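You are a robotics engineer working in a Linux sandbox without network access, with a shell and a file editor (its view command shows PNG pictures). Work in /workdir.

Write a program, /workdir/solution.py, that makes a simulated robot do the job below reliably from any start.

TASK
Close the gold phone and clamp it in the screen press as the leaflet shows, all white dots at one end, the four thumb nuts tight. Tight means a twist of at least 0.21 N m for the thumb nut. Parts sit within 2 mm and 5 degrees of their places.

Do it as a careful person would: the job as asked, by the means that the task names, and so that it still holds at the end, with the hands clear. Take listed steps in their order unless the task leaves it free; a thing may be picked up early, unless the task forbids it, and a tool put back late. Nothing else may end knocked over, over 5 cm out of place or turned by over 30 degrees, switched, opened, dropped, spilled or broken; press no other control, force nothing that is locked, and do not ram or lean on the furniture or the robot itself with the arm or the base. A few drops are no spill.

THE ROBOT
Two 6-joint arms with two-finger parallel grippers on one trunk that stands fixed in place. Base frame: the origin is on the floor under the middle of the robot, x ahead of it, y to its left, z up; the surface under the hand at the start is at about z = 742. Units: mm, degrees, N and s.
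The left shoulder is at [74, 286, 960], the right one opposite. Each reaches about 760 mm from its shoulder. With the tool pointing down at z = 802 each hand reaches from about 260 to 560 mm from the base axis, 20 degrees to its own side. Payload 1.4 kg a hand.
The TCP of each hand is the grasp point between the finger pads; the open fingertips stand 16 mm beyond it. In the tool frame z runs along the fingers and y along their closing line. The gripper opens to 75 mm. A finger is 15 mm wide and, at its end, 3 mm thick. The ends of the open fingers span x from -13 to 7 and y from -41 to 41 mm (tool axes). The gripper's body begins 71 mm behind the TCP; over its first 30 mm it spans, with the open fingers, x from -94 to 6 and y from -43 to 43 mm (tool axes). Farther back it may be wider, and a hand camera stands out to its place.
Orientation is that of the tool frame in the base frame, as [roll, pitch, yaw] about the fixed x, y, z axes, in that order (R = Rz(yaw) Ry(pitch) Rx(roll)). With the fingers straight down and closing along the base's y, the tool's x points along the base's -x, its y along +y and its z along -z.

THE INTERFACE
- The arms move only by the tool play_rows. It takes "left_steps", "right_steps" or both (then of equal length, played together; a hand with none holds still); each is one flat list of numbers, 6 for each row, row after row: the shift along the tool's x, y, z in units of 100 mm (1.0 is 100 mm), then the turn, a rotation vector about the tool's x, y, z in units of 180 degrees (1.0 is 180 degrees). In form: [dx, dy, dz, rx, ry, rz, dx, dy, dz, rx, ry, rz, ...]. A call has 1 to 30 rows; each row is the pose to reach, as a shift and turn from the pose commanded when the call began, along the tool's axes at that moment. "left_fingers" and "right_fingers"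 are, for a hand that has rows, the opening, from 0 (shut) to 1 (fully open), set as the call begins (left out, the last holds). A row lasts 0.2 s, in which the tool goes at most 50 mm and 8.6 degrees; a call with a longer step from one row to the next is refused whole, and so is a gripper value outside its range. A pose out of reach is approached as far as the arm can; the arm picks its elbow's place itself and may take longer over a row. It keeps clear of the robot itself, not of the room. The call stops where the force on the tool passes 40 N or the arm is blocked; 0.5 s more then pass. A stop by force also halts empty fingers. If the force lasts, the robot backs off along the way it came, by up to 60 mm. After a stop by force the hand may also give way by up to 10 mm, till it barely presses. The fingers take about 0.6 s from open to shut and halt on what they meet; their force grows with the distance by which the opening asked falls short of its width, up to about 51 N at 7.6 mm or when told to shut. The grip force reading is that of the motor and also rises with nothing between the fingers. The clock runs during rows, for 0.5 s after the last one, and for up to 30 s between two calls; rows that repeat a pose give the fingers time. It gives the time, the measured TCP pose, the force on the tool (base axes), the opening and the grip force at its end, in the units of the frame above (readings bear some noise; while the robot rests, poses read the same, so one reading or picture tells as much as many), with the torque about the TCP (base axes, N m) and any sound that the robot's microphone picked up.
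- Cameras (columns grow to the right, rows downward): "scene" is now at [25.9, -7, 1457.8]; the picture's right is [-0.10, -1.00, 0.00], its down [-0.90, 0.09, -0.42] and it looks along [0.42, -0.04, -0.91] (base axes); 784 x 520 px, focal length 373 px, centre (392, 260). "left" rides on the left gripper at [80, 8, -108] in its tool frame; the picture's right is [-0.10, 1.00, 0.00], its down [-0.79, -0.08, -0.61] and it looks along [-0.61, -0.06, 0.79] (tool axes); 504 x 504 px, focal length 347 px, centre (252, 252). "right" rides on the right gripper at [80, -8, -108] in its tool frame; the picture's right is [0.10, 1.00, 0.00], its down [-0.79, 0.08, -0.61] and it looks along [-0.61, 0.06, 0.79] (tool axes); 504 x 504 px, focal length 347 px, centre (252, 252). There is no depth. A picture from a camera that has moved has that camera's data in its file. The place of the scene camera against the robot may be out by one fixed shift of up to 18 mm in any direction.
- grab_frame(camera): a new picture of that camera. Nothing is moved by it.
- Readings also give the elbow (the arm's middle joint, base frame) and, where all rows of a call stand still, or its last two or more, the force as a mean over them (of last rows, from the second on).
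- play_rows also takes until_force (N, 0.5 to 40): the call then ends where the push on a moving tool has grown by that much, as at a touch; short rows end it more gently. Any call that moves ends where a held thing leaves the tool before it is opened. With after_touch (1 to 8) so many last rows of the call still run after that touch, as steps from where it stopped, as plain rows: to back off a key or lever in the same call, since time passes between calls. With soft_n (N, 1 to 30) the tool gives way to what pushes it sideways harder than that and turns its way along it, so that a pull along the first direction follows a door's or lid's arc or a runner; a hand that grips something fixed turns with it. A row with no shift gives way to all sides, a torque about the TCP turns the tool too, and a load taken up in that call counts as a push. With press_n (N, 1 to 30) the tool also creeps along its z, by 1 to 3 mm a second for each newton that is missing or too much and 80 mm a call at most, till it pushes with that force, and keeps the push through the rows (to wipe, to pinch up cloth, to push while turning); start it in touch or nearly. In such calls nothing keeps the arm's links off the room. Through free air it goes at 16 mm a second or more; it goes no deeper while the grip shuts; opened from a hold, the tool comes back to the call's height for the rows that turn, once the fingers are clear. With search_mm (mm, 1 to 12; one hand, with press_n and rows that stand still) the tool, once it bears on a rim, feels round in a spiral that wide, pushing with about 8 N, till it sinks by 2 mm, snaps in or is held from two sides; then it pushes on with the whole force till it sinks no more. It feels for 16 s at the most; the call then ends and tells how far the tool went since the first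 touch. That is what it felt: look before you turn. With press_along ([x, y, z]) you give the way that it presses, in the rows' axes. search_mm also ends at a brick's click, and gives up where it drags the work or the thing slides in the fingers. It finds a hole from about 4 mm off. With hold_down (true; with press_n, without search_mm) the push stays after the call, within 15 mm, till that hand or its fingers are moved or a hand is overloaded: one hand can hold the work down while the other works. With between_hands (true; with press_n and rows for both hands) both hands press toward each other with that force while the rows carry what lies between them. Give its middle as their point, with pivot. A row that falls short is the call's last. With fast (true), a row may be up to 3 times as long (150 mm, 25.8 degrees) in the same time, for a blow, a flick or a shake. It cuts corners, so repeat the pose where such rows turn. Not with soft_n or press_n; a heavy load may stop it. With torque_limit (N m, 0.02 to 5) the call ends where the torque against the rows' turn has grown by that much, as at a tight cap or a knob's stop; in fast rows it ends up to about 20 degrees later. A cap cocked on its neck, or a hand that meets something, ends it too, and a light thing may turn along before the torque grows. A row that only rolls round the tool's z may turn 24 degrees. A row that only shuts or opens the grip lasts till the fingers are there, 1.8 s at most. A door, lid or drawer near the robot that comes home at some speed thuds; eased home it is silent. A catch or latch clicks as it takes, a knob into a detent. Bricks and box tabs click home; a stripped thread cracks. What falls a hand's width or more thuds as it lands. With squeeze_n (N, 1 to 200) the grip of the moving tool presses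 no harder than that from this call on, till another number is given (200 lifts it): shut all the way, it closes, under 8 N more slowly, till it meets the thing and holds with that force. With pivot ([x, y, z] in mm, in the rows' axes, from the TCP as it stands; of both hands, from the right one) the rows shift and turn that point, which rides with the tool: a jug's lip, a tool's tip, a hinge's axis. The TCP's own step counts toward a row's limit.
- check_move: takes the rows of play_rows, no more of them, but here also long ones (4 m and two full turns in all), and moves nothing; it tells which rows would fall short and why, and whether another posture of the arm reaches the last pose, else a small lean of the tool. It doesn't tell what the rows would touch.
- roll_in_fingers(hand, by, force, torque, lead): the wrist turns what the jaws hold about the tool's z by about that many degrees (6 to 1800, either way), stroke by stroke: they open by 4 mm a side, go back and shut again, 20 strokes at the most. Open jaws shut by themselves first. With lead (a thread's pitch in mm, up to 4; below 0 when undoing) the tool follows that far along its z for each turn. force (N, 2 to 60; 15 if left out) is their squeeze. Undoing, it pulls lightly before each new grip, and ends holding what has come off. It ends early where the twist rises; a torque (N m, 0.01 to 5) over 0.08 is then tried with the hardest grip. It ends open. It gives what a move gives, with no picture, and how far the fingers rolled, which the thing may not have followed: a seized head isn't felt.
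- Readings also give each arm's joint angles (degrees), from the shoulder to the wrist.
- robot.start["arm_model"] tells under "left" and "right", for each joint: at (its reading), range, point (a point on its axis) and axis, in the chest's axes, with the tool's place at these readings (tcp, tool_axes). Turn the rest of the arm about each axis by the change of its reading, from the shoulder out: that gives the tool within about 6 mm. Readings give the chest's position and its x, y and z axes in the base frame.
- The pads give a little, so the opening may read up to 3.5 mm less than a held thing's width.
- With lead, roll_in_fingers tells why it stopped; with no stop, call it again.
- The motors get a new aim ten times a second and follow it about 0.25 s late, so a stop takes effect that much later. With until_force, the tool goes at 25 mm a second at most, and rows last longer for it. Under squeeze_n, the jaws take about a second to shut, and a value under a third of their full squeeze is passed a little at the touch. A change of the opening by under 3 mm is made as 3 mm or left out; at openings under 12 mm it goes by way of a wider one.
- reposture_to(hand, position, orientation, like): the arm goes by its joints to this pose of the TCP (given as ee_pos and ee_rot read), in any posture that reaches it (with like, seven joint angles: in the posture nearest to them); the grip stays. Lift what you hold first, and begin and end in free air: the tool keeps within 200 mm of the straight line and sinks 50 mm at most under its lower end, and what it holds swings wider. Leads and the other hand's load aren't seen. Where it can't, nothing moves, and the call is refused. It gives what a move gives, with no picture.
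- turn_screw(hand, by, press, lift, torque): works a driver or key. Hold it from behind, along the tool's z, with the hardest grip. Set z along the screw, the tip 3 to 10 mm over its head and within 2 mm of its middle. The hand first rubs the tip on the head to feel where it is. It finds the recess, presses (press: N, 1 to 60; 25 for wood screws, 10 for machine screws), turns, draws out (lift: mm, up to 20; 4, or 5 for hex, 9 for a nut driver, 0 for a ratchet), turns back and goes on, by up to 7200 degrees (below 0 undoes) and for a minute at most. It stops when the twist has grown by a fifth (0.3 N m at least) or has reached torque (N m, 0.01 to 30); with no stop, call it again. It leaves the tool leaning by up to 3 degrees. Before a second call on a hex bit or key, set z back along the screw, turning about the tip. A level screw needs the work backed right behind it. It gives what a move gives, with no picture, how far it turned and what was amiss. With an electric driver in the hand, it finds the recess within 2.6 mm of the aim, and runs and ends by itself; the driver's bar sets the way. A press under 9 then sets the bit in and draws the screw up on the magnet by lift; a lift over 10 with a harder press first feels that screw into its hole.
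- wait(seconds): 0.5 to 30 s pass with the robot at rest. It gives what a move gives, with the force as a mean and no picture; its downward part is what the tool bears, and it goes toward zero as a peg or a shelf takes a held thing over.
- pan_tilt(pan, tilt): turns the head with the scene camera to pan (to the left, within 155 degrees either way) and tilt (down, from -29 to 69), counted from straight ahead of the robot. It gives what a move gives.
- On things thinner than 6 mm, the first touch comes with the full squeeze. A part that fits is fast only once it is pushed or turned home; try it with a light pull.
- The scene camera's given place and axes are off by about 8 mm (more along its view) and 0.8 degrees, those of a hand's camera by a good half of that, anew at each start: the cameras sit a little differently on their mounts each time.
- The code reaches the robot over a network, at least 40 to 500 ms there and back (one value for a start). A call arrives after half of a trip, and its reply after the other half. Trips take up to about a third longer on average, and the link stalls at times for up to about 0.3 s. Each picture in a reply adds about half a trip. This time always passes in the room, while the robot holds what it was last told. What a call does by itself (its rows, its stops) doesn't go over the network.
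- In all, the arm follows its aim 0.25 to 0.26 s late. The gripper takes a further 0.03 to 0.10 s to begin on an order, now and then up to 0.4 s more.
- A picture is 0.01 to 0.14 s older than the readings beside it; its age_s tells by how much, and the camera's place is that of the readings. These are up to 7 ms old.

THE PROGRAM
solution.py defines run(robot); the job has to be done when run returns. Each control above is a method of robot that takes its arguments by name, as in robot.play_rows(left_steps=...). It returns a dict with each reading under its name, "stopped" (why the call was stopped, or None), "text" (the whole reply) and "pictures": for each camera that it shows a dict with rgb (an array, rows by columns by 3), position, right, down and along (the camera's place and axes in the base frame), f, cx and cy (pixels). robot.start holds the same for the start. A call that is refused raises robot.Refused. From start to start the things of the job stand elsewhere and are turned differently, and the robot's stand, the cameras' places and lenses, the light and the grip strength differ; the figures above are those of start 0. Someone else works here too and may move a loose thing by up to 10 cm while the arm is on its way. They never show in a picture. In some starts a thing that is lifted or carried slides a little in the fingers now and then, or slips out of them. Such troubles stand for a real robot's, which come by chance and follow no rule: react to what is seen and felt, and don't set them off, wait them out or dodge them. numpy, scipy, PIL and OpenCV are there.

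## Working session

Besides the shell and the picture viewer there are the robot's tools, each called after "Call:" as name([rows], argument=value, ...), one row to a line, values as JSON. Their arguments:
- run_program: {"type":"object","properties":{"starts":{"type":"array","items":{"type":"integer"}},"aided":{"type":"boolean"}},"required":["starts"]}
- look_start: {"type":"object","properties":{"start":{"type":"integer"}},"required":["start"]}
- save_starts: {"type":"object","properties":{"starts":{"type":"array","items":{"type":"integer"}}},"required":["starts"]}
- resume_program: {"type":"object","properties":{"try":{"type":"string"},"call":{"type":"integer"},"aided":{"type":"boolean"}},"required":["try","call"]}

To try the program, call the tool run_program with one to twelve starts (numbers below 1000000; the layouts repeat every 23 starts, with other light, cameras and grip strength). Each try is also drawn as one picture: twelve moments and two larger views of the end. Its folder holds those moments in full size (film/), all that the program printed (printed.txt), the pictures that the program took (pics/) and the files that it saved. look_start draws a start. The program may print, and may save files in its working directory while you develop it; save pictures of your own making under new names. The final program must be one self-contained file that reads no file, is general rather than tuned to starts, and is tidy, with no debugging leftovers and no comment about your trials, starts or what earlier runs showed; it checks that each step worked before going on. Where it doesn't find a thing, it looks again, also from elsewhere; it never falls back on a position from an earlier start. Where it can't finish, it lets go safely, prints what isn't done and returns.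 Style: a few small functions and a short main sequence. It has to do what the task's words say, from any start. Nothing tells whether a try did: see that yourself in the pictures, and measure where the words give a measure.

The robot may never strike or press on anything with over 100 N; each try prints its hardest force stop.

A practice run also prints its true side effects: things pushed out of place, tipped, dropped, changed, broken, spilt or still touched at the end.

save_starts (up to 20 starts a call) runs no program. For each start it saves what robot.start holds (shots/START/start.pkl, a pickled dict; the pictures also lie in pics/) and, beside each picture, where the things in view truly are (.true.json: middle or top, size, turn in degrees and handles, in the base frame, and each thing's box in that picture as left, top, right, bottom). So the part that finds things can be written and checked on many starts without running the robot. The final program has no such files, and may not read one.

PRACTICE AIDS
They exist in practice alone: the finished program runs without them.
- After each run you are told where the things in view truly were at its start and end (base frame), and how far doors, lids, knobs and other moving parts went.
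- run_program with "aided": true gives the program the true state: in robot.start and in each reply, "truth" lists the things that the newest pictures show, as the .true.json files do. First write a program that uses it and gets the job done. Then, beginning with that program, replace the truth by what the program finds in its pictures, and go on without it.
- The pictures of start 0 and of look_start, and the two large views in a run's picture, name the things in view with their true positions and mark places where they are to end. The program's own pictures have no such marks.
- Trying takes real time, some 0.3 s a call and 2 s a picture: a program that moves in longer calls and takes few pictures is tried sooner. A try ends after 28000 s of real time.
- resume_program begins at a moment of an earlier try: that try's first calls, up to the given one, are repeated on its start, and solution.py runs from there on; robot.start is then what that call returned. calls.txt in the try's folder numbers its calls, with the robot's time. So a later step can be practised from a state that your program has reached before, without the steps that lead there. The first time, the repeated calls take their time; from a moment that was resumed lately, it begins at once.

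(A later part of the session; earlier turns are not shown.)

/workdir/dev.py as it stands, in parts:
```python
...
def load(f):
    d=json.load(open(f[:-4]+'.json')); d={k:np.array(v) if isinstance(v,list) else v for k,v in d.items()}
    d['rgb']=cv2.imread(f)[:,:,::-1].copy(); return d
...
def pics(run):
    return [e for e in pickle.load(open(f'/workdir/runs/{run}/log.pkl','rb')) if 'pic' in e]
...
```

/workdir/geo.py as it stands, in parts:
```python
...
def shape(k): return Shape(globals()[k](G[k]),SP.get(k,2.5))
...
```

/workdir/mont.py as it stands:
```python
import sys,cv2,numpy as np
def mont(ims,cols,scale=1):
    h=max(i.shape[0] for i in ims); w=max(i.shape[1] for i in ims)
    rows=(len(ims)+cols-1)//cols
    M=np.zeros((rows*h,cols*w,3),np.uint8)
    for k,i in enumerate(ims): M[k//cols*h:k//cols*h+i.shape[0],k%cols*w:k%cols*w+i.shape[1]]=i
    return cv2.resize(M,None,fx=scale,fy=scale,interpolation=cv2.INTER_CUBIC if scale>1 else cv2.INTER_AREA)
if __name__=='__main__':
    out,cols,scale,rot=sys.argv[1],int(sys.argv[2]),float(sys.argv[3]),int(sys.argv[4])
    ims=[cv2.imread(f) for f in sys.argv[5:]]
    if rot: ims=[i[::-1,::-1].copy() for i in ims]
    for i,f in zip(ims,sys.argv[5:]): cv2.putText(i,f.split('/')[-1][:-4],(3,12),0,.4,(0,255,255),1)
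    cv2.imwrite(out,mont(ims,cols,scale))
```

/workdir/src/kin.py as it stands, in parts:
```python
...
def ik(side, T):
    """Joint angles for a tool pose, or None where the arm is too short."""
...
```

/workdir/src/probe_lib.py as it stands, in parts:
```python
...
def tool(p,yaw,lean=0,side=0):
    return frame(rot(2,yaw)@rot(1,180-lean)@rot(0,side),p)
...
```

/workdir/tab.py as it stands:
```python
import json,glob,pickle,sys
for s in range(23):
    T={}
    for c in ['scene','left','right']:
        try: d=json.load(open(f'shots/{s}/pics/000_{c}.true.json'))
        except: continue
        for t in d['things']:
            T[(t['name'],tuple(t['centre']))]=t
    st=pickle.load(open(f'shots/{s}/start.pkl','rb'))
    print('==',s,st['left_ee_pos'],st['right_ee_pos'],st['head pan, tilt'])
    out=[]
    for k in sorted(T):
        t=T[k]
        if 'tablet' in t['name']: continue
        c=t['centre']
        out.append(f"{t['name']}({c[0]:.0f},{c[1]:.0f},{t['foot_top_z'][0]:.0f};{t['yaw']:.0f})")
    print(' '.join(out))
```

```bash
cd /workdir; python3 tab.py; cat src/p4.py; ls runs/009_start0 runs/009_start0/pics; cat shots/0/pics/000_scene.true.json | head -c 1500
```

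```text
== 0 [271.4, 45.6, 963.1] [349.0, -185.7, 963.5] [-5.5, 65.2]
narrow silver battery(465,-212,742;163) open gold phone(592,-31,742;53) press leaflet(591,265,740;-48) press plate(332,198,742;45) pressing pad(201,60,742;-45) pressing pad(373,-59,742;108) screen press base(466,72,742;-66) small logic board(487,-309,742;-64) small phone screen(647,-95,749;45) thumb nut(307,21,742;98) thumb nut(493,-138,742;6) thumb nut(532,-271,742;-129) thumb nut(538,-168,742;140)
== 1 [314.0, 243.9, 962.4] [272.1, -11.1, 964.1] [26.4, 57.7]
narrow silver battery(476,98,742;18) open gold phone(654,180,742;45) press plate(403,410,742;45) pressing pad(270,258,742;-46) pressing pad(388,175,742;-51) screen press base(533,276,742;-10) shield can(194,392,742;-45) small logic board(415,37,740;-52) small phone screen(718,117,749;45) thumb nut(283,338,742;-47) thumb nut(527,46,742;100) thumb nut(574,-47,742;-21) thumb nut(634,54,742;-8)
== 2 [301.3, 254.6, 1005.5] [272.4, -7.2, 964.8] [26.0, 58.9]
narrow silver battery(501,158,742;39) open gold phone(610,226,742;49) press plate(368,446,742;47) pressing pad(280,301,742;-131) pressing pad(349,122,742;-75) screen press base(473,276,742;-150) small logic board(524,20,742;-107) small phone screen(682,152,749;45) thumb nut(240,351,742;-51) thumb nut(516,97,742;51) thumb nut(576,123,742;157) thumb nut(592,-22,740;-100)
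== 3 [340.9, 288.9, 963.3] [324.8, -85.1, 963.8] [11.8, 61.1]
narrow silver battery(568,-88,742;-140) open gold phone(643,99,742;43) press plate(367,298,742;47) pressing pad(269,190,742;-49) pressing pad(402,106,742;36) screen press base(559,240,742;-44) shield can(194,322,742;-45) small logic board(539,36,742;117) small phone screen(712,46,749;43) thumb nut(447,216,742;-28) thumb nut(451,36,742;-142) thumb nut(500,-64,742;-179) thumb nut(623,-31,742;-152)
== 4 [265.8, 59.9, 964.1] [352.8, -268.3, 965.9] [2.0, 61.5]
narrow silver battery(573,-198,742;126) open gold phone(646,-40,742;39) press plate(403,198,742;45) pressing pad(269,62,742;-44) pressing pad(371,-45,742;138) screen press base(509,54,742;-2) shield can(194,180,742;-45) small logic board(467,-130,742;67) small phone screen(702,-102,749;42) thumb nut(333,86,742;134) thumb nut(550,-266,742;-62) thumb nut(574,-121,742;131) thumb nut(661,-197,742;-31)
== 5 [335.9, 212.0, 963.4] [262.4, -83.4, 997.9] [12.9, 61.5]
narrow silver battery(398,-40,742;44) open gold phone(621,77,742;38) press leaflet(691,331,740;-44) press plate(368,304,742;45) pressing pad(247,148,742;-42) pressing pad(389,75,742;-68) screen press base(494,186,742;136) small logic board(697,-43,740;-95) small phone screen(682,11,749;45) thumb nut(271,231,742;-165) thumb nut(451,-71,742;94) thumb nut(484,-24,742;63) thumb nut(575,-59,742;115)
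== 6 [345.7, 247.4, 962.5] [272.3, -22.3, 965.5] [18.7, 60.5]
narrow silver battery(518,101,742;-52) open gold phone(617,145,742;39) press leaflet(687,376,740;-44) press plate(368,375,742;45) pressing pad(230,230,742;-45) pressing pad(339,120,742;-45) screen press base(450,239,742;56) small logic board(691,13,740;-119) small phone screen(674,86,749;43) thumb nut(258,299,742;-87) thumb nut(450,74,742;98) thumb nut(504,-41,742;-158) thumb nut(537,5,742;69)
== 7 [266.9, 62.5, 995.5] [287.3, -170.0, 999.7] [13.4, 63.7]
narrow silver battery(483,-124,742;11) open gold phone(624,2,742;46) press plate(365,229,742;43) pressing pad(230,88,742;-45) pressing pad(390,-86,742;150) screen press base(425,54,742;-45) small logic board(510,-215,742;-72) small phone screen(678,-51,749;44) thumb nut(271,150,742;-117) thumb nut(455,-170,742;-93) thumb nut(533,-62,742;110) thumb nut(636,-181,740;84)
== 8 [339.5, 206.1, 961.9] [268.0, -48.0, 963.0] [26.2, 61.8]
narrow silver battery(350,9,742;62) open gold phone(544,153,742;38) press leaflet(671,364,740;-45) press plate(295,384,742;46) pressing pad(269,120,742;-45) pressing pad(357,147,742;-48) screen press base(428,255,742;-56) small logic board(457,-118,742;22) small phone screen(609,93,749;45) thumb nut(212,239,742;91) thumb nut(415,-29,742;-167) thumb nut(466,69,742;-64) thumb nut(467,0,742;-146)
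== 9 [310.2, 125.2, 963.2] [306.8, -132.5, 1005.9] [5.2, 62.7]
narrow silver battery(464,-58,742;-23) open gold phone(654,39,742;45) press plate(420,253,742;42) pressing pad(265,124,742;-45) pressing pad(375,14,742;-45) screen press base(542,121,742;32) shield can(194,251,742;-45) small logic board(455,26,742;175) small phone screen(718,-25,749;45) thumb nut(370,119,742;-55) thumb nut(492,-20,742;-69) thumb nut(528,-108,742;-5) thumb nut(583,-40,742;-135)
== 10 [253.9, 102.3, 1008.0] [306.1, -131.7, 963.5] [9.6, 62.2]
narrow silver battery(473,-95,742;-140) open gold phone(619,74,742;45) press plate(424,315,742;-46) pressing pad(236,171,742;-43) pressing pad(348,63,742;-55) screen press base(507,141,742;59) small logic board(518,-152,742;46) small phone screen(674,15,749;47) thumb nut(347,183,742;68) thumb nut(422,-20,742;-28) thumb nut(548,-102,742;105) thumb nut(563,-6,742;127)
== 11 [302.5, 139.3, 962.3] [320.8, -92.4, 963.1] [20.0, 62.5]
narrow silver battery(444,-35,742;-38) open gold phone(619,70,742;49) press plate(368,307,742;45) pressing pad(229,161,742;-41) pressing pad(352,44,742;-115) screen press base(494,177,742;-46) small logic board(537,-143,742;17) small phone screen(674,12,749;44) thumb nut(309,186,742;-26) thumb nut(496,-99,742;-145) thumb nut(530,-2,742;47) thumb nut(599,-62,742;158)
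== 12 [302.3, 134.1, 963.2] [320.3, -93.6, 962.6] [7.4, 62.5]
narrow silver battery(447,-93,742;-127) open gold phone(610,22,742;46) press leaflet(629,319,740;-45) press plate(366,219,742;43) pressing pad(257,107,742;-34) pressing pad(341,-19,742;-43) screen press base(508,122,742;-50) small logic board(433,-5,742;-133) small phone screen(676,-59,749;49) thumb nut(403,36,742;-137) thumb nut(487,-144,742;-11) thumb nut(581,-139,742;44) thumb nut(629,-190,740;60)
== 13 [310.8, 242.8, 962.6] [266.4, -57.7, 997.2] [20.4, 61.5]
narrow silver battery(298,188,742;137) open gold phone(596,106,742;49) press leaflet(674,342,740;-45) press plate(325,339,742;47) pressing pad(203,186,742;-44) pressing pad(325,85,742;-66) screen press base(469,211,742;-13) small logic board(387,96,742;94) small phone screen(647,46,749;45) thumb nut(240,247,742;143) thumb nut(439,56,742;-54) thumb nut(532,18,742;9)
== 14 [310.9, 243.0, 985.0] [269.8, -40.7, 989.5] [14.8, 61.8]
narrow silver battery(520,-47,742;68) open gold phone(623,148,742;52) press leaflet(711,348,740;-46) press plate(367,374,742;44) pressing pad(230,230,742;-45) pressing pad(363,138,742;-64) screen press base(479,247,742;-44) small logic board(600,-56,742;128) small phone screen(681,86,749;46) thumb nut(288,266,742;-170) thumb nut(490,42,742;110) thumb nut(537,92,742;-32) thumb nut(565,41,742;112)
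== 15 [342.0, 197.9, 961.8] [270.9, -49.0, 962.4] [20.5, 61.7]
narrow silver battery(439,-69,742;-32) open gold phone(595,57,742;42) press leaflet(649,351,740;-46) press plate(368,304,742;45) pressing pad(259,150,742;-60) pressing pad(351,21,742;-72) screen press base(497,195,742;-51) small logic board(465,39,742;92) small phone screen(674,15,749;49) thumb nut(413,114,742;41) thumb nut(509,-56,742;-24) thumb nut(529,-124,742;53) thumb nut(595,-65,742;-150)
== 16 [334.4, 210.5, 962.3] [260.1, -78.5, 985.6] [15.4, 59.7]
narrow silver battery(492,-55,742;-47) open gold phone(619,74,742;45) press leaflet(720,277,740;-43) press plate(368,304,742;45) pressing pad(353,90,742;109) pressing pad(407,-23,742;44) screen press base(493,152,742;-43) small logic board(427,-111,740;62) small phone screen(682,11,749;45) thumb nut(277,206,742;166) thumb nut(525,-117,742;50) thumb nut(542,-4,742;-175) thumb nut(605,-106,742;43)
== 17 [319.9, 236.4, 961.7] [270.9, -46.2, 987.4] [20.5, 60.4]
narrow silver battery(562,-43,742;151) open gold phone(618,155,742;48) press leaflet(696,395,740;-45) press plate(398,381,742;-130) pressing pad(269,192,742;-40) pressing pad(385,128,742;41) screen press base(493,228,742;-43) small logic board(434,56,742;-23) small phone screen(682,81,749;45) thumb nut(260,317,742;-166) thumb nut(447,-11,742;46) thumb nut(505,4,742;146) thumb nut(528,66,742;-37)
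== 18 [306.8, 250.2, 963.4] [272.0, -44.4, 963.6] [17.7, 61.4]
narrow silver battery(453,46,742;-58) open gold phone(624,154,742;40) press leaflet(603,460,740;-45) press plate(355,384,742;47) pressing pad(230,230,742;-45) pressing pad(378,159,742;-87) screen press base(503,272,742;116) small logic board(533,-112,742;162) small phone screen(674,84,749;43) thumb nut(287,276,742;-70) thumb nut(490,-71,742;88) thumb nut(537,75,742;83) thumb nut(565,-12,742;-167)
== 19 [289.8, 165.5, 990.0] [264.1, -66.0, 1016.0] [12.2, 63.5]
narrow silver battery(434,-26,742;161) open gold phone(594,116,742;44) press leaflet(581,404,740;-44) press plate(341,330,742;49) pressing pad(208,180,742;-47) pressing pad(360,80,742;-173) screen press base(463,196,742;143) small logic board(506,-94,742;79) small phone screen(643,54,749;45) thumb nut(249,240,742;-109) thumb nut(457,30,742;-124) thumb nut(503,2,742;-143) thumb nut(578,-22,742;152)
== 20 [303.1, 145.1, 962.5] [314.6, -117.9, 962.8] [11.9, 60.6]
narrow silver battery(634,-135,742;-90) open gold phone(659,31,742;40) press plate(407,253,742;49) pressing pad(270,135,742;-47) pressing pad(383,23,742;-44) screen press base(546,154,742;-46) shield can(194,251,742;-45) small logic board(486,42,742;132) small phone screen(718,-25,749;45) thumb nut(401,97,742;-70) thumb nut(474,-44,742;67) thumb nut(546,15,742;-128) thumb nut(562,-101,742;-168)
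== 21 [313.6, 108.0, 962.1] [331.1, -219.9, 961.9] [22.0, 64.9]
narrow silver battery(417,-11,742;139) open gold phone(620,-62,742;46) press leaflet(676,200,740;-43) press plate(368,163,742;45) pressing pad(252,11,742;-37) pressing pad(347,-112,742;-10) screen press base(499,46,742;-43) small logic board(594,-241,742;-23) small phone screen(682,-131,749;45) thumb nut(326,36,742;151) thumb nut(476,-147,742;-21) thumb nut(484,-221,742;-66) thumb nut(568,-184,742;-179)
== 22 [268.9, 61.6, 962.1] [275.3, -192.5, 1028.1] [-2.4, 62.6]
narrow silver battery(518,-179,742;145) open gold phone(633,-47,742;-139) press plate(403,198,742;45) pressing pad(266,52,742;-41) pressing pad(387,-35,742;33) screen press base(529,82,742;-54) shield can(194,180,742;-45) small logic board(546,-254,742;-126) small phone screen(706,-104,749;46) thumb nut(295,118,742;152) thumb nut(495,-98,742;172) thumb nut(601,-172,742;141) thumb nut(621,-258,737;157)

def run(robot):
    L,R=Arm(robot,'left'),Arm(robot,'right')
    R.goq([45,-35,125,85,0,0])
    q0=ik('left',tool([420,150,860],-30)); L.goq(q0)
    E=[]
    for s in (1,-1,1,-1):
        q=q0+s*np.array([2,2,-3,3,3,3]); L.goq(q); E.append(L.q-q)
    d=abs(E[2]-E[3])/2; bias=(E[2]+E[3])/2; print('d',d,'bias',bias)
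    rng=np.random.default_rng(0)
    for name,mask,rep in (('all',np.ones(6),1),('all2',np.ones(6),2),('wrist',np.array([0,0,0,1,1,1]),1)):
        O=[]
        for k in range(7):
            q=q0+rng.normal(0,.3,6)*mask
            L.play([fk('left',q+a*d*mask*[1,1,-1,1,1,1]*(-1)**j) for j,a in enumerate([*np.geomspace(2.6 if rep==1 else 1.8,.7,13),0]) for _ in range(rep)])
            O.append(np.r_[L.q-q,L.T[:3,3]-L.cmd[:3,3]])
        print(name,np.mean(O[1:],0),np.std(O[1:],0))
runs/009_start0:
calls.txt
film
film.png
pics
printed.txt
solution.py

runs/009_start0/pics:
000_left.json
000_left.png
000_right.json
000_right.png
000_scene.json
000_scene.png
{"time_s": 0.0, "things": [{"name": "screen press base", "centre": [466.0, 72.0, 770.0], "size": [180.0, 122.0, 55.0], "yaw": -66.0, "tilt": 0, "foot_top_z": [742.0, 797.0], "box": [302, 196, 375, 252]}, {"name": "pressing pad", "centre": [201.0, 60.0, 744.0], "size": [124.0, 58.0, 5.0], "yaw": -45.0, "tilt": 0, "foot_top_z": [742.0, 747.0], "box": [310, 301, 369, 341]}, {"name": "open gold phone", "centre": [592.0, -31.0, 745.0], "size": [124.0, 58.0, 7.0], "yaw": 53.0, "tilt": 0, "foot_top_z": [742.0, 749.0], "box": [342, 145, 398, 184]}, {"name": "small logic board", "centre": [487.0, -309.0, 744.0], "size": [30.0, 36.0, 4.0], "yaw": -64.0, "tilt": 0, "foot_top_z": [742.0, 746.0], "box": [486, 185, 506, 201]}, {"name": "narrow silver battery", "centre": [465.0, -212.0, 744.0], "size": [68.0, 34.0, 4.0], "yaw": 163.0, "tilt": 0, "foot_top_z": [742.0, 746.0], "box": [446, 191, 465, 219]}, {"name": "small phone screen", "centre": [647.0, -95.0, 751.0], "size": [124.0, 58.0, 3.0], "yaw": 45.0, "tilt": 0, "foot_top_z": [749.0, 752.0], "box": [369, 124, 422, 163]}, {"name": "pressing pad", "centre": [373.0, -59.0, 744.0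], "size": [124.0, 58.0, 5.0], "yaw": 108.0, "tilt": 0, "foot_top_z": [742.0, 747.0], "box": [360, 226, 423, 268]}, {"name": "press plate", "centre": [332.0, 198.0, 756.0], "size": [168.0, 112.0, 28.0], "yaw": 45.0, "tilt": 0, "foot_top_z": [742.0, 770.0], "box": [217, 233, 316, 322]}, {"name": "thumb nut", "centre": [493.0, -138.0, 749.0], "size": [28.0, 28.0, 15
```

View /workdir/start0/pics/000_scene.png

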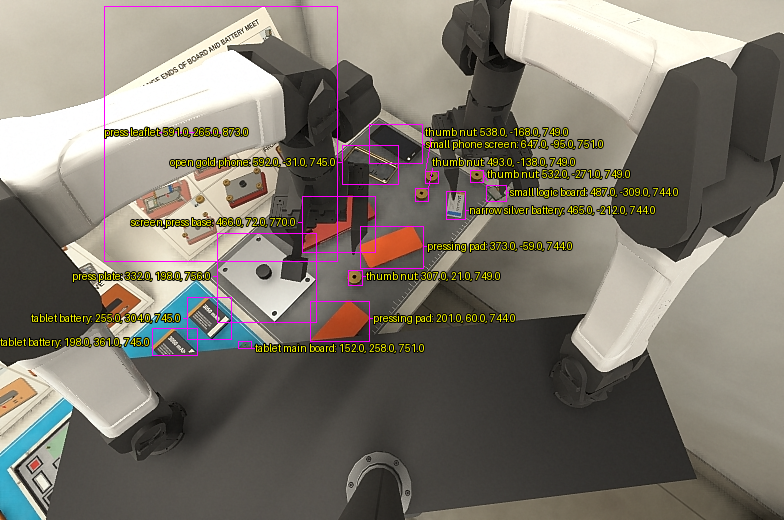

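```bash
cd /workdir; python3 - <<'E'
from dev import *
P=pics('005_start0')
print(len(P))
for i,e in enumerate(P): print(i,e['side'],e['tag'],e['T'][:3,3],ik(e['side'],e['T']),e['w'],e['pic']['rgb'].shape)
ims=[e['pic']['rgb'][:,:,::-1] for e in P if e['pic']['rgb'].shape[0]==504]
cv2.imwrite('pics/m.png',mont(ims[::3][:12],4,.8))
P=pics('007_start0')
for e in P:
    if e['pic']['rgb'].shape[0]!=504: cv2.imwrite('pics/s.png',cv2.resize(e['pic']['rgb'][:,:,::-1],None,fx=2,fy=2,interpolation=cv2.INTER_CUBIC))
E
```

```text
33
0 left  [191.  392.  981.8] [ 34.57 -15.5  117.41  77.49  -0.6   -0.43] 75.0 (520, 784, 3)
1 left plate [345.9 171.2 860.6] [-15.03  39.52  85.97  77.59   4.15 -60.6 ] 75.0 (504, 504, 3)
2 left plate [349.4 190.5 833.2] [-11.03  32.69 100.51  63.41   3.18 -77.26] 75.0 (504, 504, 3)
3 left base [472.   79.5 838.3] [-20.77  64.04  41.43  78.55   9.78 -47.25] 75.0 (504, 504, 3)
4 left base [435.3  39.4 832.3] [-41.88  49.83  68.13  65.02 -34.   -89.24] 75.0 (504, 504, 3)
5 left base [465.1 101.8 834.4] [-19.34  48.26  70.63  53.52  20.52   7.63] 75.0 (504, 504, 3)
6 left base [430.3  92.9 854.8] [-19.79  39.04  83.29  50.36  15.77 -35.04] 75.0 (504, 504, 3)
7 left base [447.8  90.9 828.6] [-25.75  31.66 100.63  23.04   8.     4.34] 75.0 (504, 504, 3)
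8 left base [398.1 144.7 827.4] [-21.21  12.49 135.11  -4.41  14.5   26.78] 75.0 (504, 504, 3)
9 left base [486.2 121.9 887.3] [-26.17  46.89  59.03  73.78   5.3   83.42] 75.0 (504, 504, 3)
10 left base [413.9 110.5 854.2] [-27.26  18.32 115.29  17.12   4.69   9.53] 75.0 (504, 504, 3)
11 left pad [379.8 -60.3 834.2] [-59.66  50.93  69.96  59.47 -18.58 100.27] 75.0 (504, 504, 3)
12 left pad [372.3 -31.4 819.6] [-51.32  50.63  68.53  56.71  -1.78  45.78] 75.0 (504, 504, 3)
13 left nut [294.1   9.4 820. ] [-49.26  33.1   98.06  52.35 -10.73 -89.83] 75.0 (504, 504, 3)
14 left nut [291.1 -15.6 826.6] [ -56.16   40.32   84.9    67.67  -18.66 -117.35] 75.0 (504, 504, 3)
15 left phone [581.3  22.6 836.4] [-32.07  59.69  51.84  49.78  -0.14 109.94] 75.0 (504, 504, 3)
16 left phone [558.3   7.1 820.6] [-37.9   54.64  69.33  33.23 -11.83 108.23] 75.0 (504, 504, 3)
17 right pad [354.6 -52.3 827.6] [35.2  33.82 95.65 48.14  2.13 61.83] 75.0 (504, 504, 3)
18 right pad [365.5 -50.6 828.2] [34.94 42.23 81.94 58.71  1.4  49.66] 75.0 (504, 504, 3)
19 right base [478.1  28.9 854.4] [ 38.55  52.13  57.87  56.81 -13.67 -85.59] 75.0 (504, 504, 3)
20 right base [459.6  29.2 845.7] [ 35.07  56.94  51.28  56.42 -19.65 -22.81] 75.0 (504, 504, 3)
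21 right base [390.4  82.4 835.6] [56.24 44.82 78.58 38.24 35.09 67.95] 75.0 (504, 504, 3)
22 right base [405.2  94.  834.4] [52.25 47.64 72.08 43.46 25.35 83.14] 75.0 (504, 504, 3)
23 right phone [567.4 -72.1 836.3] [ 27.09  65.32  37.27  60.47  -1.97 -50.33] 75.0 (504, 504, 3)
24 right phone [561.3 -48.6 835.1] [26.43 68.56 30.88 59.96 -2.1  -5.31] 75.0 (504, 504, 3)
25 right screen [583.7 -96.  835.5] [21.83 53.2  62.71 34.31  7.25 20.95] 75.0 (504, 504, 3)
26 right screen [583.8 -75.1 836.3] [29.14 65.54 39.47 51.08 24.69 15.81] 75.0 (504, 504, 3)
27 right screen [595.  -82.6 839.1] [21.03 61.49 45.15 52.5  10.33 70.41] 75.0 (504, 504, 3)
28 right screen [597.4 -93.1 822.2] [20.19 59.7  52.89 42.84  9.32 55.17] 75.0 (504, 504, 3)
29 right battery [ 413.8 -201.6  824.5] [ 20.51  19.02 121.43  15.51  14.25  12.36] 75.0 (504, 504, 3)
30 right battery [ 446.2 -201.8  828.5] [13.06 34.12 94.3  43.37  6.74 39.67] 75.0 (504, 504, 3)
31 right board [ 455.8 -249.8  818.9] [ 15.5   31.45 103.65  38.    34.16  81.16] 75.0 (504, 504, 3)
32 right board [ 438.9 -271.3  830.1] [  7.75  22.19 113.98  25.51  18.37  45.46] 75.0 (504, 504, 3)
```

View /workdir/pics/m.png

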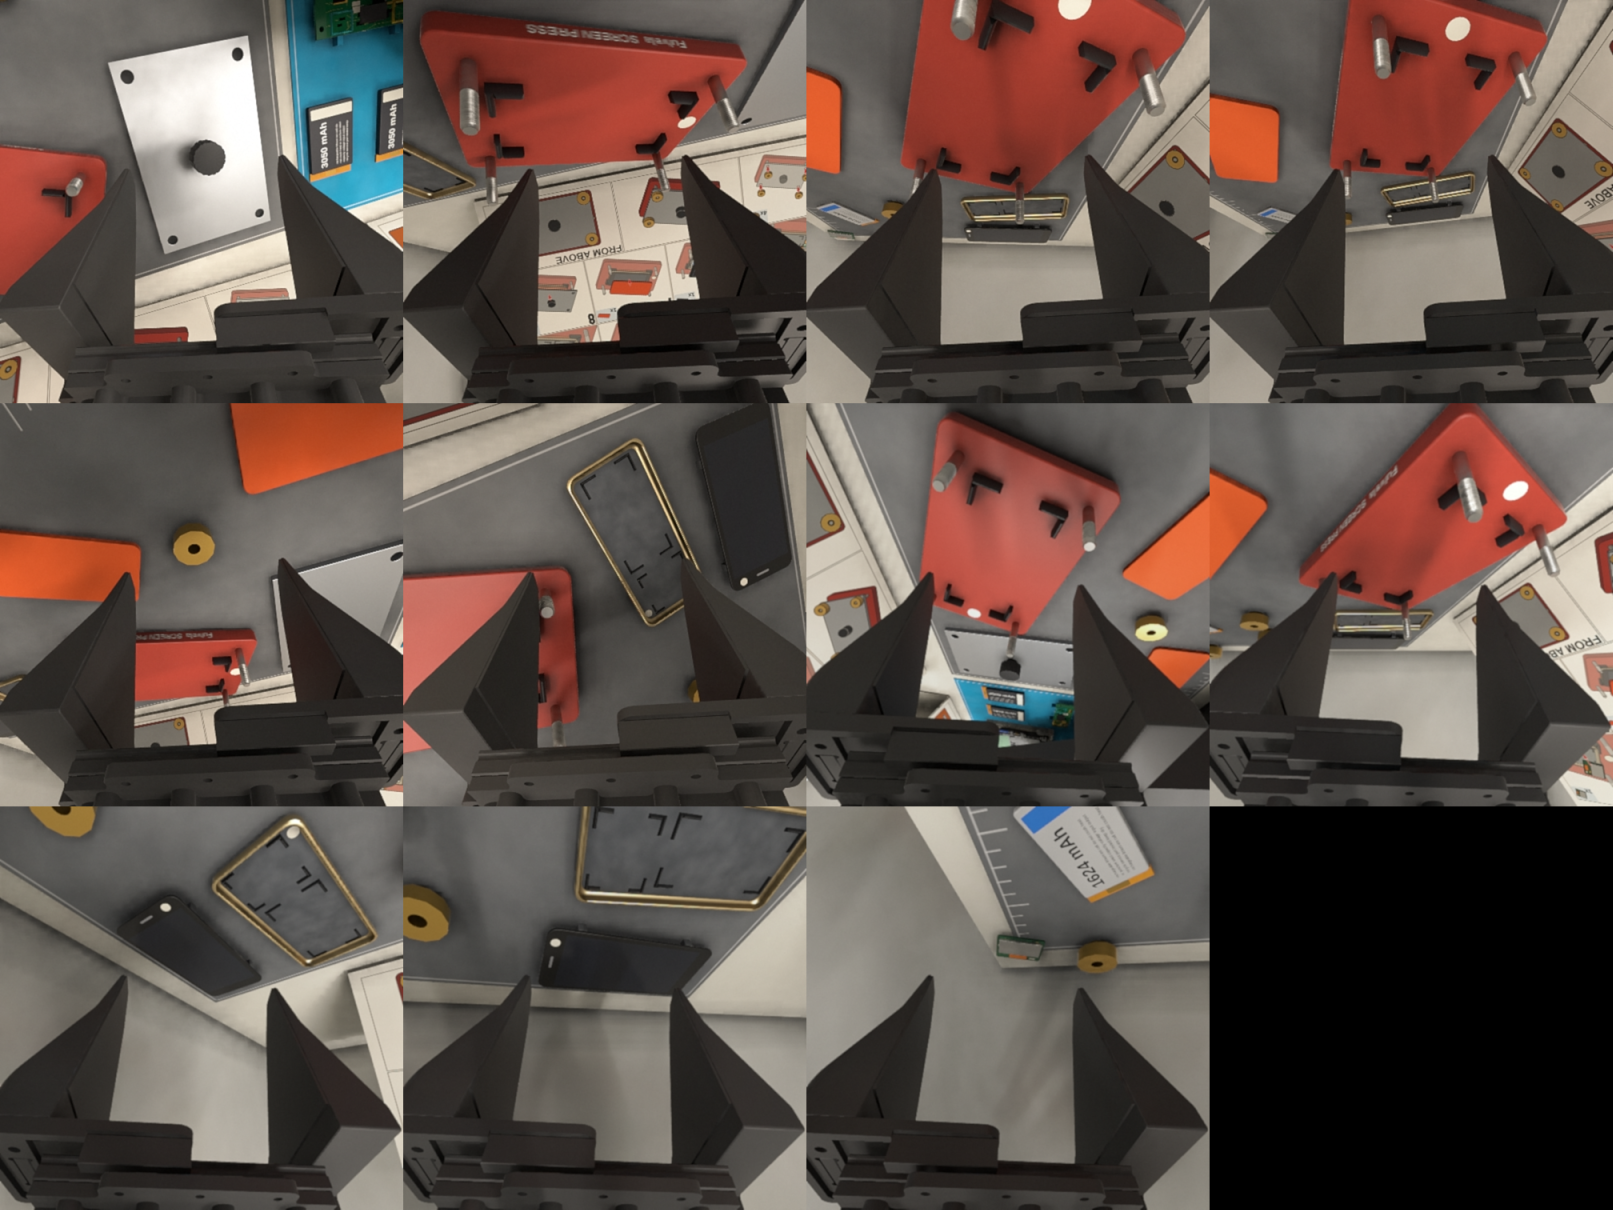

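View /workdir/pics/s.png

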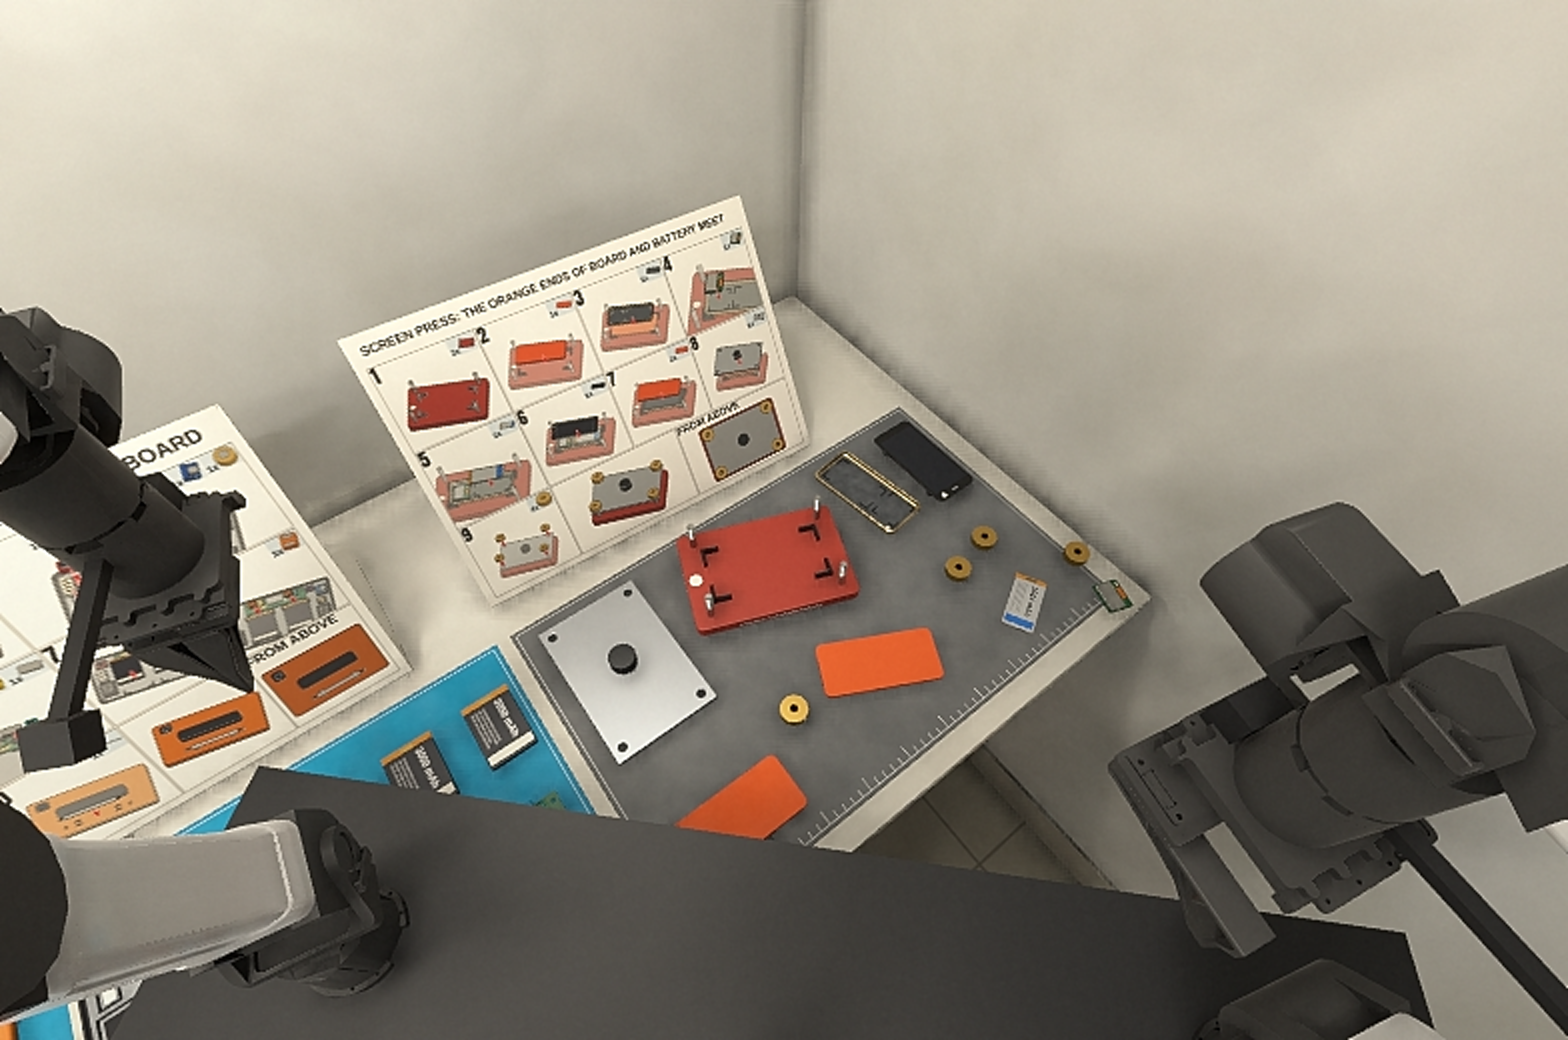

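```bash
mkdir -p /workdir/s && cd /workdir && cat > s/a_geometry.py <<'E'
"""Closes the gold phone and clamps it in the screen press.

Shape models are matched to the pictures. One Kalman filter holds the places of the parts and the errors of
the arms and cameras, so that every picture improves both. Units: mm, degrees, N and N m.
"""
import itertools

import cv2
import numpy as np
from numpy.linalg import inv, norm
from scipy import fft
from scipy.linalg import block_diag
from scipy.ndimage import gaussian_filter1d, maximum_filter, maximum_filter1d
from scipy.spatial import ConvexHull
from scipy.spatial.transform import Rotation

X, Y, Z = 0, 1, 2
SURFACE = 742.0


class Trouble(Exception):
    """A step did not work out."""


# ---------------------------------------------------------------- poses, singly or in stacks

def shift(x=0.0, y=0.0, z=0.0):
    place = np.stack(np.broadcast_arrays(x, y, z), -1)
    pose = np.zeros(place.shape[:-1] + (4, 4)) + np.eye(4)
    pose[..., :3, 3] = place
    return pose


def turn(axis, degrees):
    angle, i, j = np.radians(degrees), (axis + 1) % 3, (axis + 2) % 3
    pose = np.zeros(angle.shape + (4, 4)) + np.eye(4)
    pose[..., i, i] = pose[..., j, j] = np.cos(angle)
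    pose[..., j, i], pose[..., i, j] = np.sin(angle), -np.sin(angle)
    return pose


def apply(pose, points):
    place = pose[:3, 3] if pose.ndim == 2 else pose[..., None, :3, 3]
    return np.asarray(points, float) @ pose[..., :3, :3].swapaxes(-1, -2) + place


def to_twist(pose):
    return np.r_[pose[:3, 3], np.degrees(Rotation.from_matrix(pose[:3, :3]).as_rotvec())]


def from_axes(axes, place):
    pose = shift(*place)
    pose[:3, :3] = axes
    return pose


def from_twist(twist):
    return from_axes(cv2.Rodrigues(np.radians(twist[3:]))[0], twist[:3])


def heading(pose):
    return np.degrees(np.arctan2(pose[1, 0], pose[0, 0]))


def tilt(pose):
    return np.degrees(np.arccos(min(1.0, pose[2, 2])))


def levelled(pose, height):
    return shift(*pose[:2, 3], height) @ turn(Z, heading(pose))


def combinations(*choices):
    return np.array(list(itertools.product(*choices)), float).T


# ---------------------------------------------------------------- arm kinematics

SHOULDER = {"left": (60.0, 300.0, 960.0), "right": (60.0, -300.0, 960.0)}
CRANK, UPPER_ARM, FOREARM, WRIST, TOOL = 20.0, 264.0, 252.24, 74.0, (44.0, 0.0, 166.3)
AXES = (Z, Y, Y, Y, X, Z)
JOINT_LOW = np.array([-135.0, -80.0, 11.0, -70.0, -84.0, -115.0])
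JOINT_HIGH = np.array([135.0, 112.0, 155.0, 98.0, 84.0, 115.0])


def link_steps(side, joints):
    """The steps from frame to frame: shoulder, six joints, tool."""
    offsets = ((0, 0, 0), (CRANK, 0, 0), (0, 0, UPPER_ARM), (0, 0, FOREARM), (0, 0, WRIST), (0, 0, 0))
    moving = [shift(*offsets[k]) @ turn(AXES[k], joints[..., k]) for k in range(6)]
    return [shift(*SHOULDER[side]), *moving, shift(*TOOL)]


def tool_pose(side, joints):
    return list(itertools.accumulate(link_steps(side, joints), np.matmul))[-1]


def joints_for(side, pose):
    """Joint angles for a tool pose; the elbow is straight where the arm is too short."""
    x, y, z = np.moveaxis(pose[..., :3, 3] - pose[..., :3, :3] @ TOOL - SHOULDER[side], -1, 0)
    bearing = np.arctan2(y, x)
    hand = turn(Z, -np.degrees(bearing)) @ pose
    pitch = np.arctan2(hand[..., 0, 2], hand[..., 2, 2]) % (2 * np.pi)
    out, up = np.hypot(x, y) - CRANK - WRIST * np.sin(pitch), z - WRIST * np.cos(pitch)
    bend = np.arccos(np.clip((out ** 2 + up ** 2 - UPPER_ARM ** 2 - FOREARM ** 2) / (2 * UPPER_ARM * FOREARM), -1, 1))
    rise = np.arctan2(out, up) - np.arctan2(FOREARM * np.sin(bend), UPPER_ARM + FOREARM * np.cos(bend))
    swing, roll = -np.arcsin(np.clip(hand[..., 1, 2], -1, 1)), np.arctan2(hand[..., 1, 0], hand[..., 1, 1])
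    return np.degrees(np.stack([bearing, rise, bend, pitch - rise - bend, swing, roll], -1))
E
python3 - <<'E'
import json,pickle,numpy as np
st=pickle.load(open('/workdir/shots/0/start.pkl','rb'))
print(st.keys()); print([ (j['at'],j['range']) for j in st['arm_model']['left']['joints']] if 'joints' in st['arm_model']['left'] else st['arm_model']['left'])
names={}
for s in range(23):
    for c in ['scene','left','right']:
        d=json.load(open(f'/workdir/shots/{s}/pics/000_{c}.true.json'))
        sc=[t for t in json.load(open(f'/workdir/shots/{s}/pics/000_scene.true.json'))['things'] if 'plate' in t['name']]
        for t in d['things']:
            if sc and ('tablet' in t['name'] or 'leaflet' in t['name'] or 'can' in t['name']):
                x,y=np.array(t['centre'][:2])-sc[0]['centre'][:2]
                names.setdefault(t['name'],set()).add((s,round((x+y)/2**.5),round((y-x)/2**.5),tuple(t['size']),t['foot_top_z'][1]))
for k,v in names.items(): print(k,sorted(v)[:5])
E
cd /workdir; python3 - <<'E'
from dev import *
P=pics('005_start0')
ims=[cv2.resize(P[i]['pic']['rgb'][y:y+250,x:x+330,::-1],None,fx=2.4,fy=2.4,interpolation=cv2.INTER_CUBIC) for i,x,y in((28,174,0),(23,100,20),(24,100,20),(15,100,0))]
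cv2.imwrite('pics/m.png',mont(ims,2,1))
E
```

```text
dict_keys(['stopped', 'text', 'time_s', 'left_ee_pos', 'left_ee_rot', 'left_wrist_force', 'left_torque', 'left_gripper_width', 'left_finger_force', 'left_joint angles', 'left_elbow', 'right_ee_pos', 'right_ee_rot', 'right_wrist_force', 'right_torque', 'right_gripper_width', 'right_finger_force', 'right_joint angles', 'right_elbow', 'chest position', 'chest axes', 'head pan, tilt', 'pictures', 'arm_model'])
{'at': [45.2, 18.83, 0.0, 86.19, 74.17, 90.68, 44.81], 'range': [[-148.0, 173.0], [-88.0, 118.0], [0.0, 0.0], [2.0, 175.0], [-88.0, 88.0], [2.0, 178.0], [-118.0, 118.0]], 'point': [[60.0, 300.0, -40.9], [74.1, 285.8, 0.0], [74.1, 285.8, 0.0], [134.1, 225.3, 249.9], [311.8, 46.4, 244.3], [340.4, 17.6, 170.9], [313.2, 45.6, 135.0]], 'axis': [[0.0, 0.0, -1.0], [0.7095, 0.7047, 0.0], [0.0, 0.0, 0.0], [0.7095, 0.7047, 0.0], [0.7095, 0.7047, 0.0], [0.7046, -0.7095, 0.0141], [-0.0184, 0.0016, 0.9998]], 'slides': [False, False, False, False, False, False, False], 'tcp': [271.6, 45.7, 3.2], 'tool_axes': [[-0.9998, 0.0067, -0.0185], [0.0067, 1.0, -0.0015], [0.0184, -0.0016, -0.9998]]}
tablet main board [(0, -85, 170, (110.0, 30.0, 4.0), 753.0), (1, -85, 170, (110.0, 30.0, 4.0), 753.0), (2, -86, 170, (110.0, 30.0, 4.0), 753.0), (3, -30, 174, (110.0, 30.0, 4.0), 753.0), (4, -85, 170, (110.0, 30.0, 4.0), 753.0)]
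tablet battery [(0, 21, 129, (48.0, 74.0, 6.0), 748.0), (0, 21, 210, (48.0, 74.0, 6.0), 748.0), (1, 20, 130, (48.0, 74.0, 6.0), 748.0), (1, 21, 210, (48.0, 74.0, 6.0), 748.0), (2, 20, 130, (48.0, 74.0, 6.0), 748.0)]
press leaflet [(0, 231, -136, (420.0, 193.0, 265.0), 1005.0), (5, 247, -209, (420.0, 193.0, 265.0), 1005.0), (6, 226, -225, (420.0, 193.0, 265.0), 1005.0), (8, 252, -280, (420.0, 193.0, 265.0), 1005.0), (12, 257, -115, (420.0, 193.0, 265.0), 1005.0)]
shield can [(1, -161, 135, (30.0, 17.0, 5.0), 746.0), (3, -105, 139, (30.0, 17.0, 5.0), 746.0), (4, -161, 135, (30.0, 17.0, 5.0), 746.0), (9, -161, 158, (30.0, 17.0, 5.0), 746.0), (20, -152, 149, (30.0, 17.0, 5.0), 746.0)]
```

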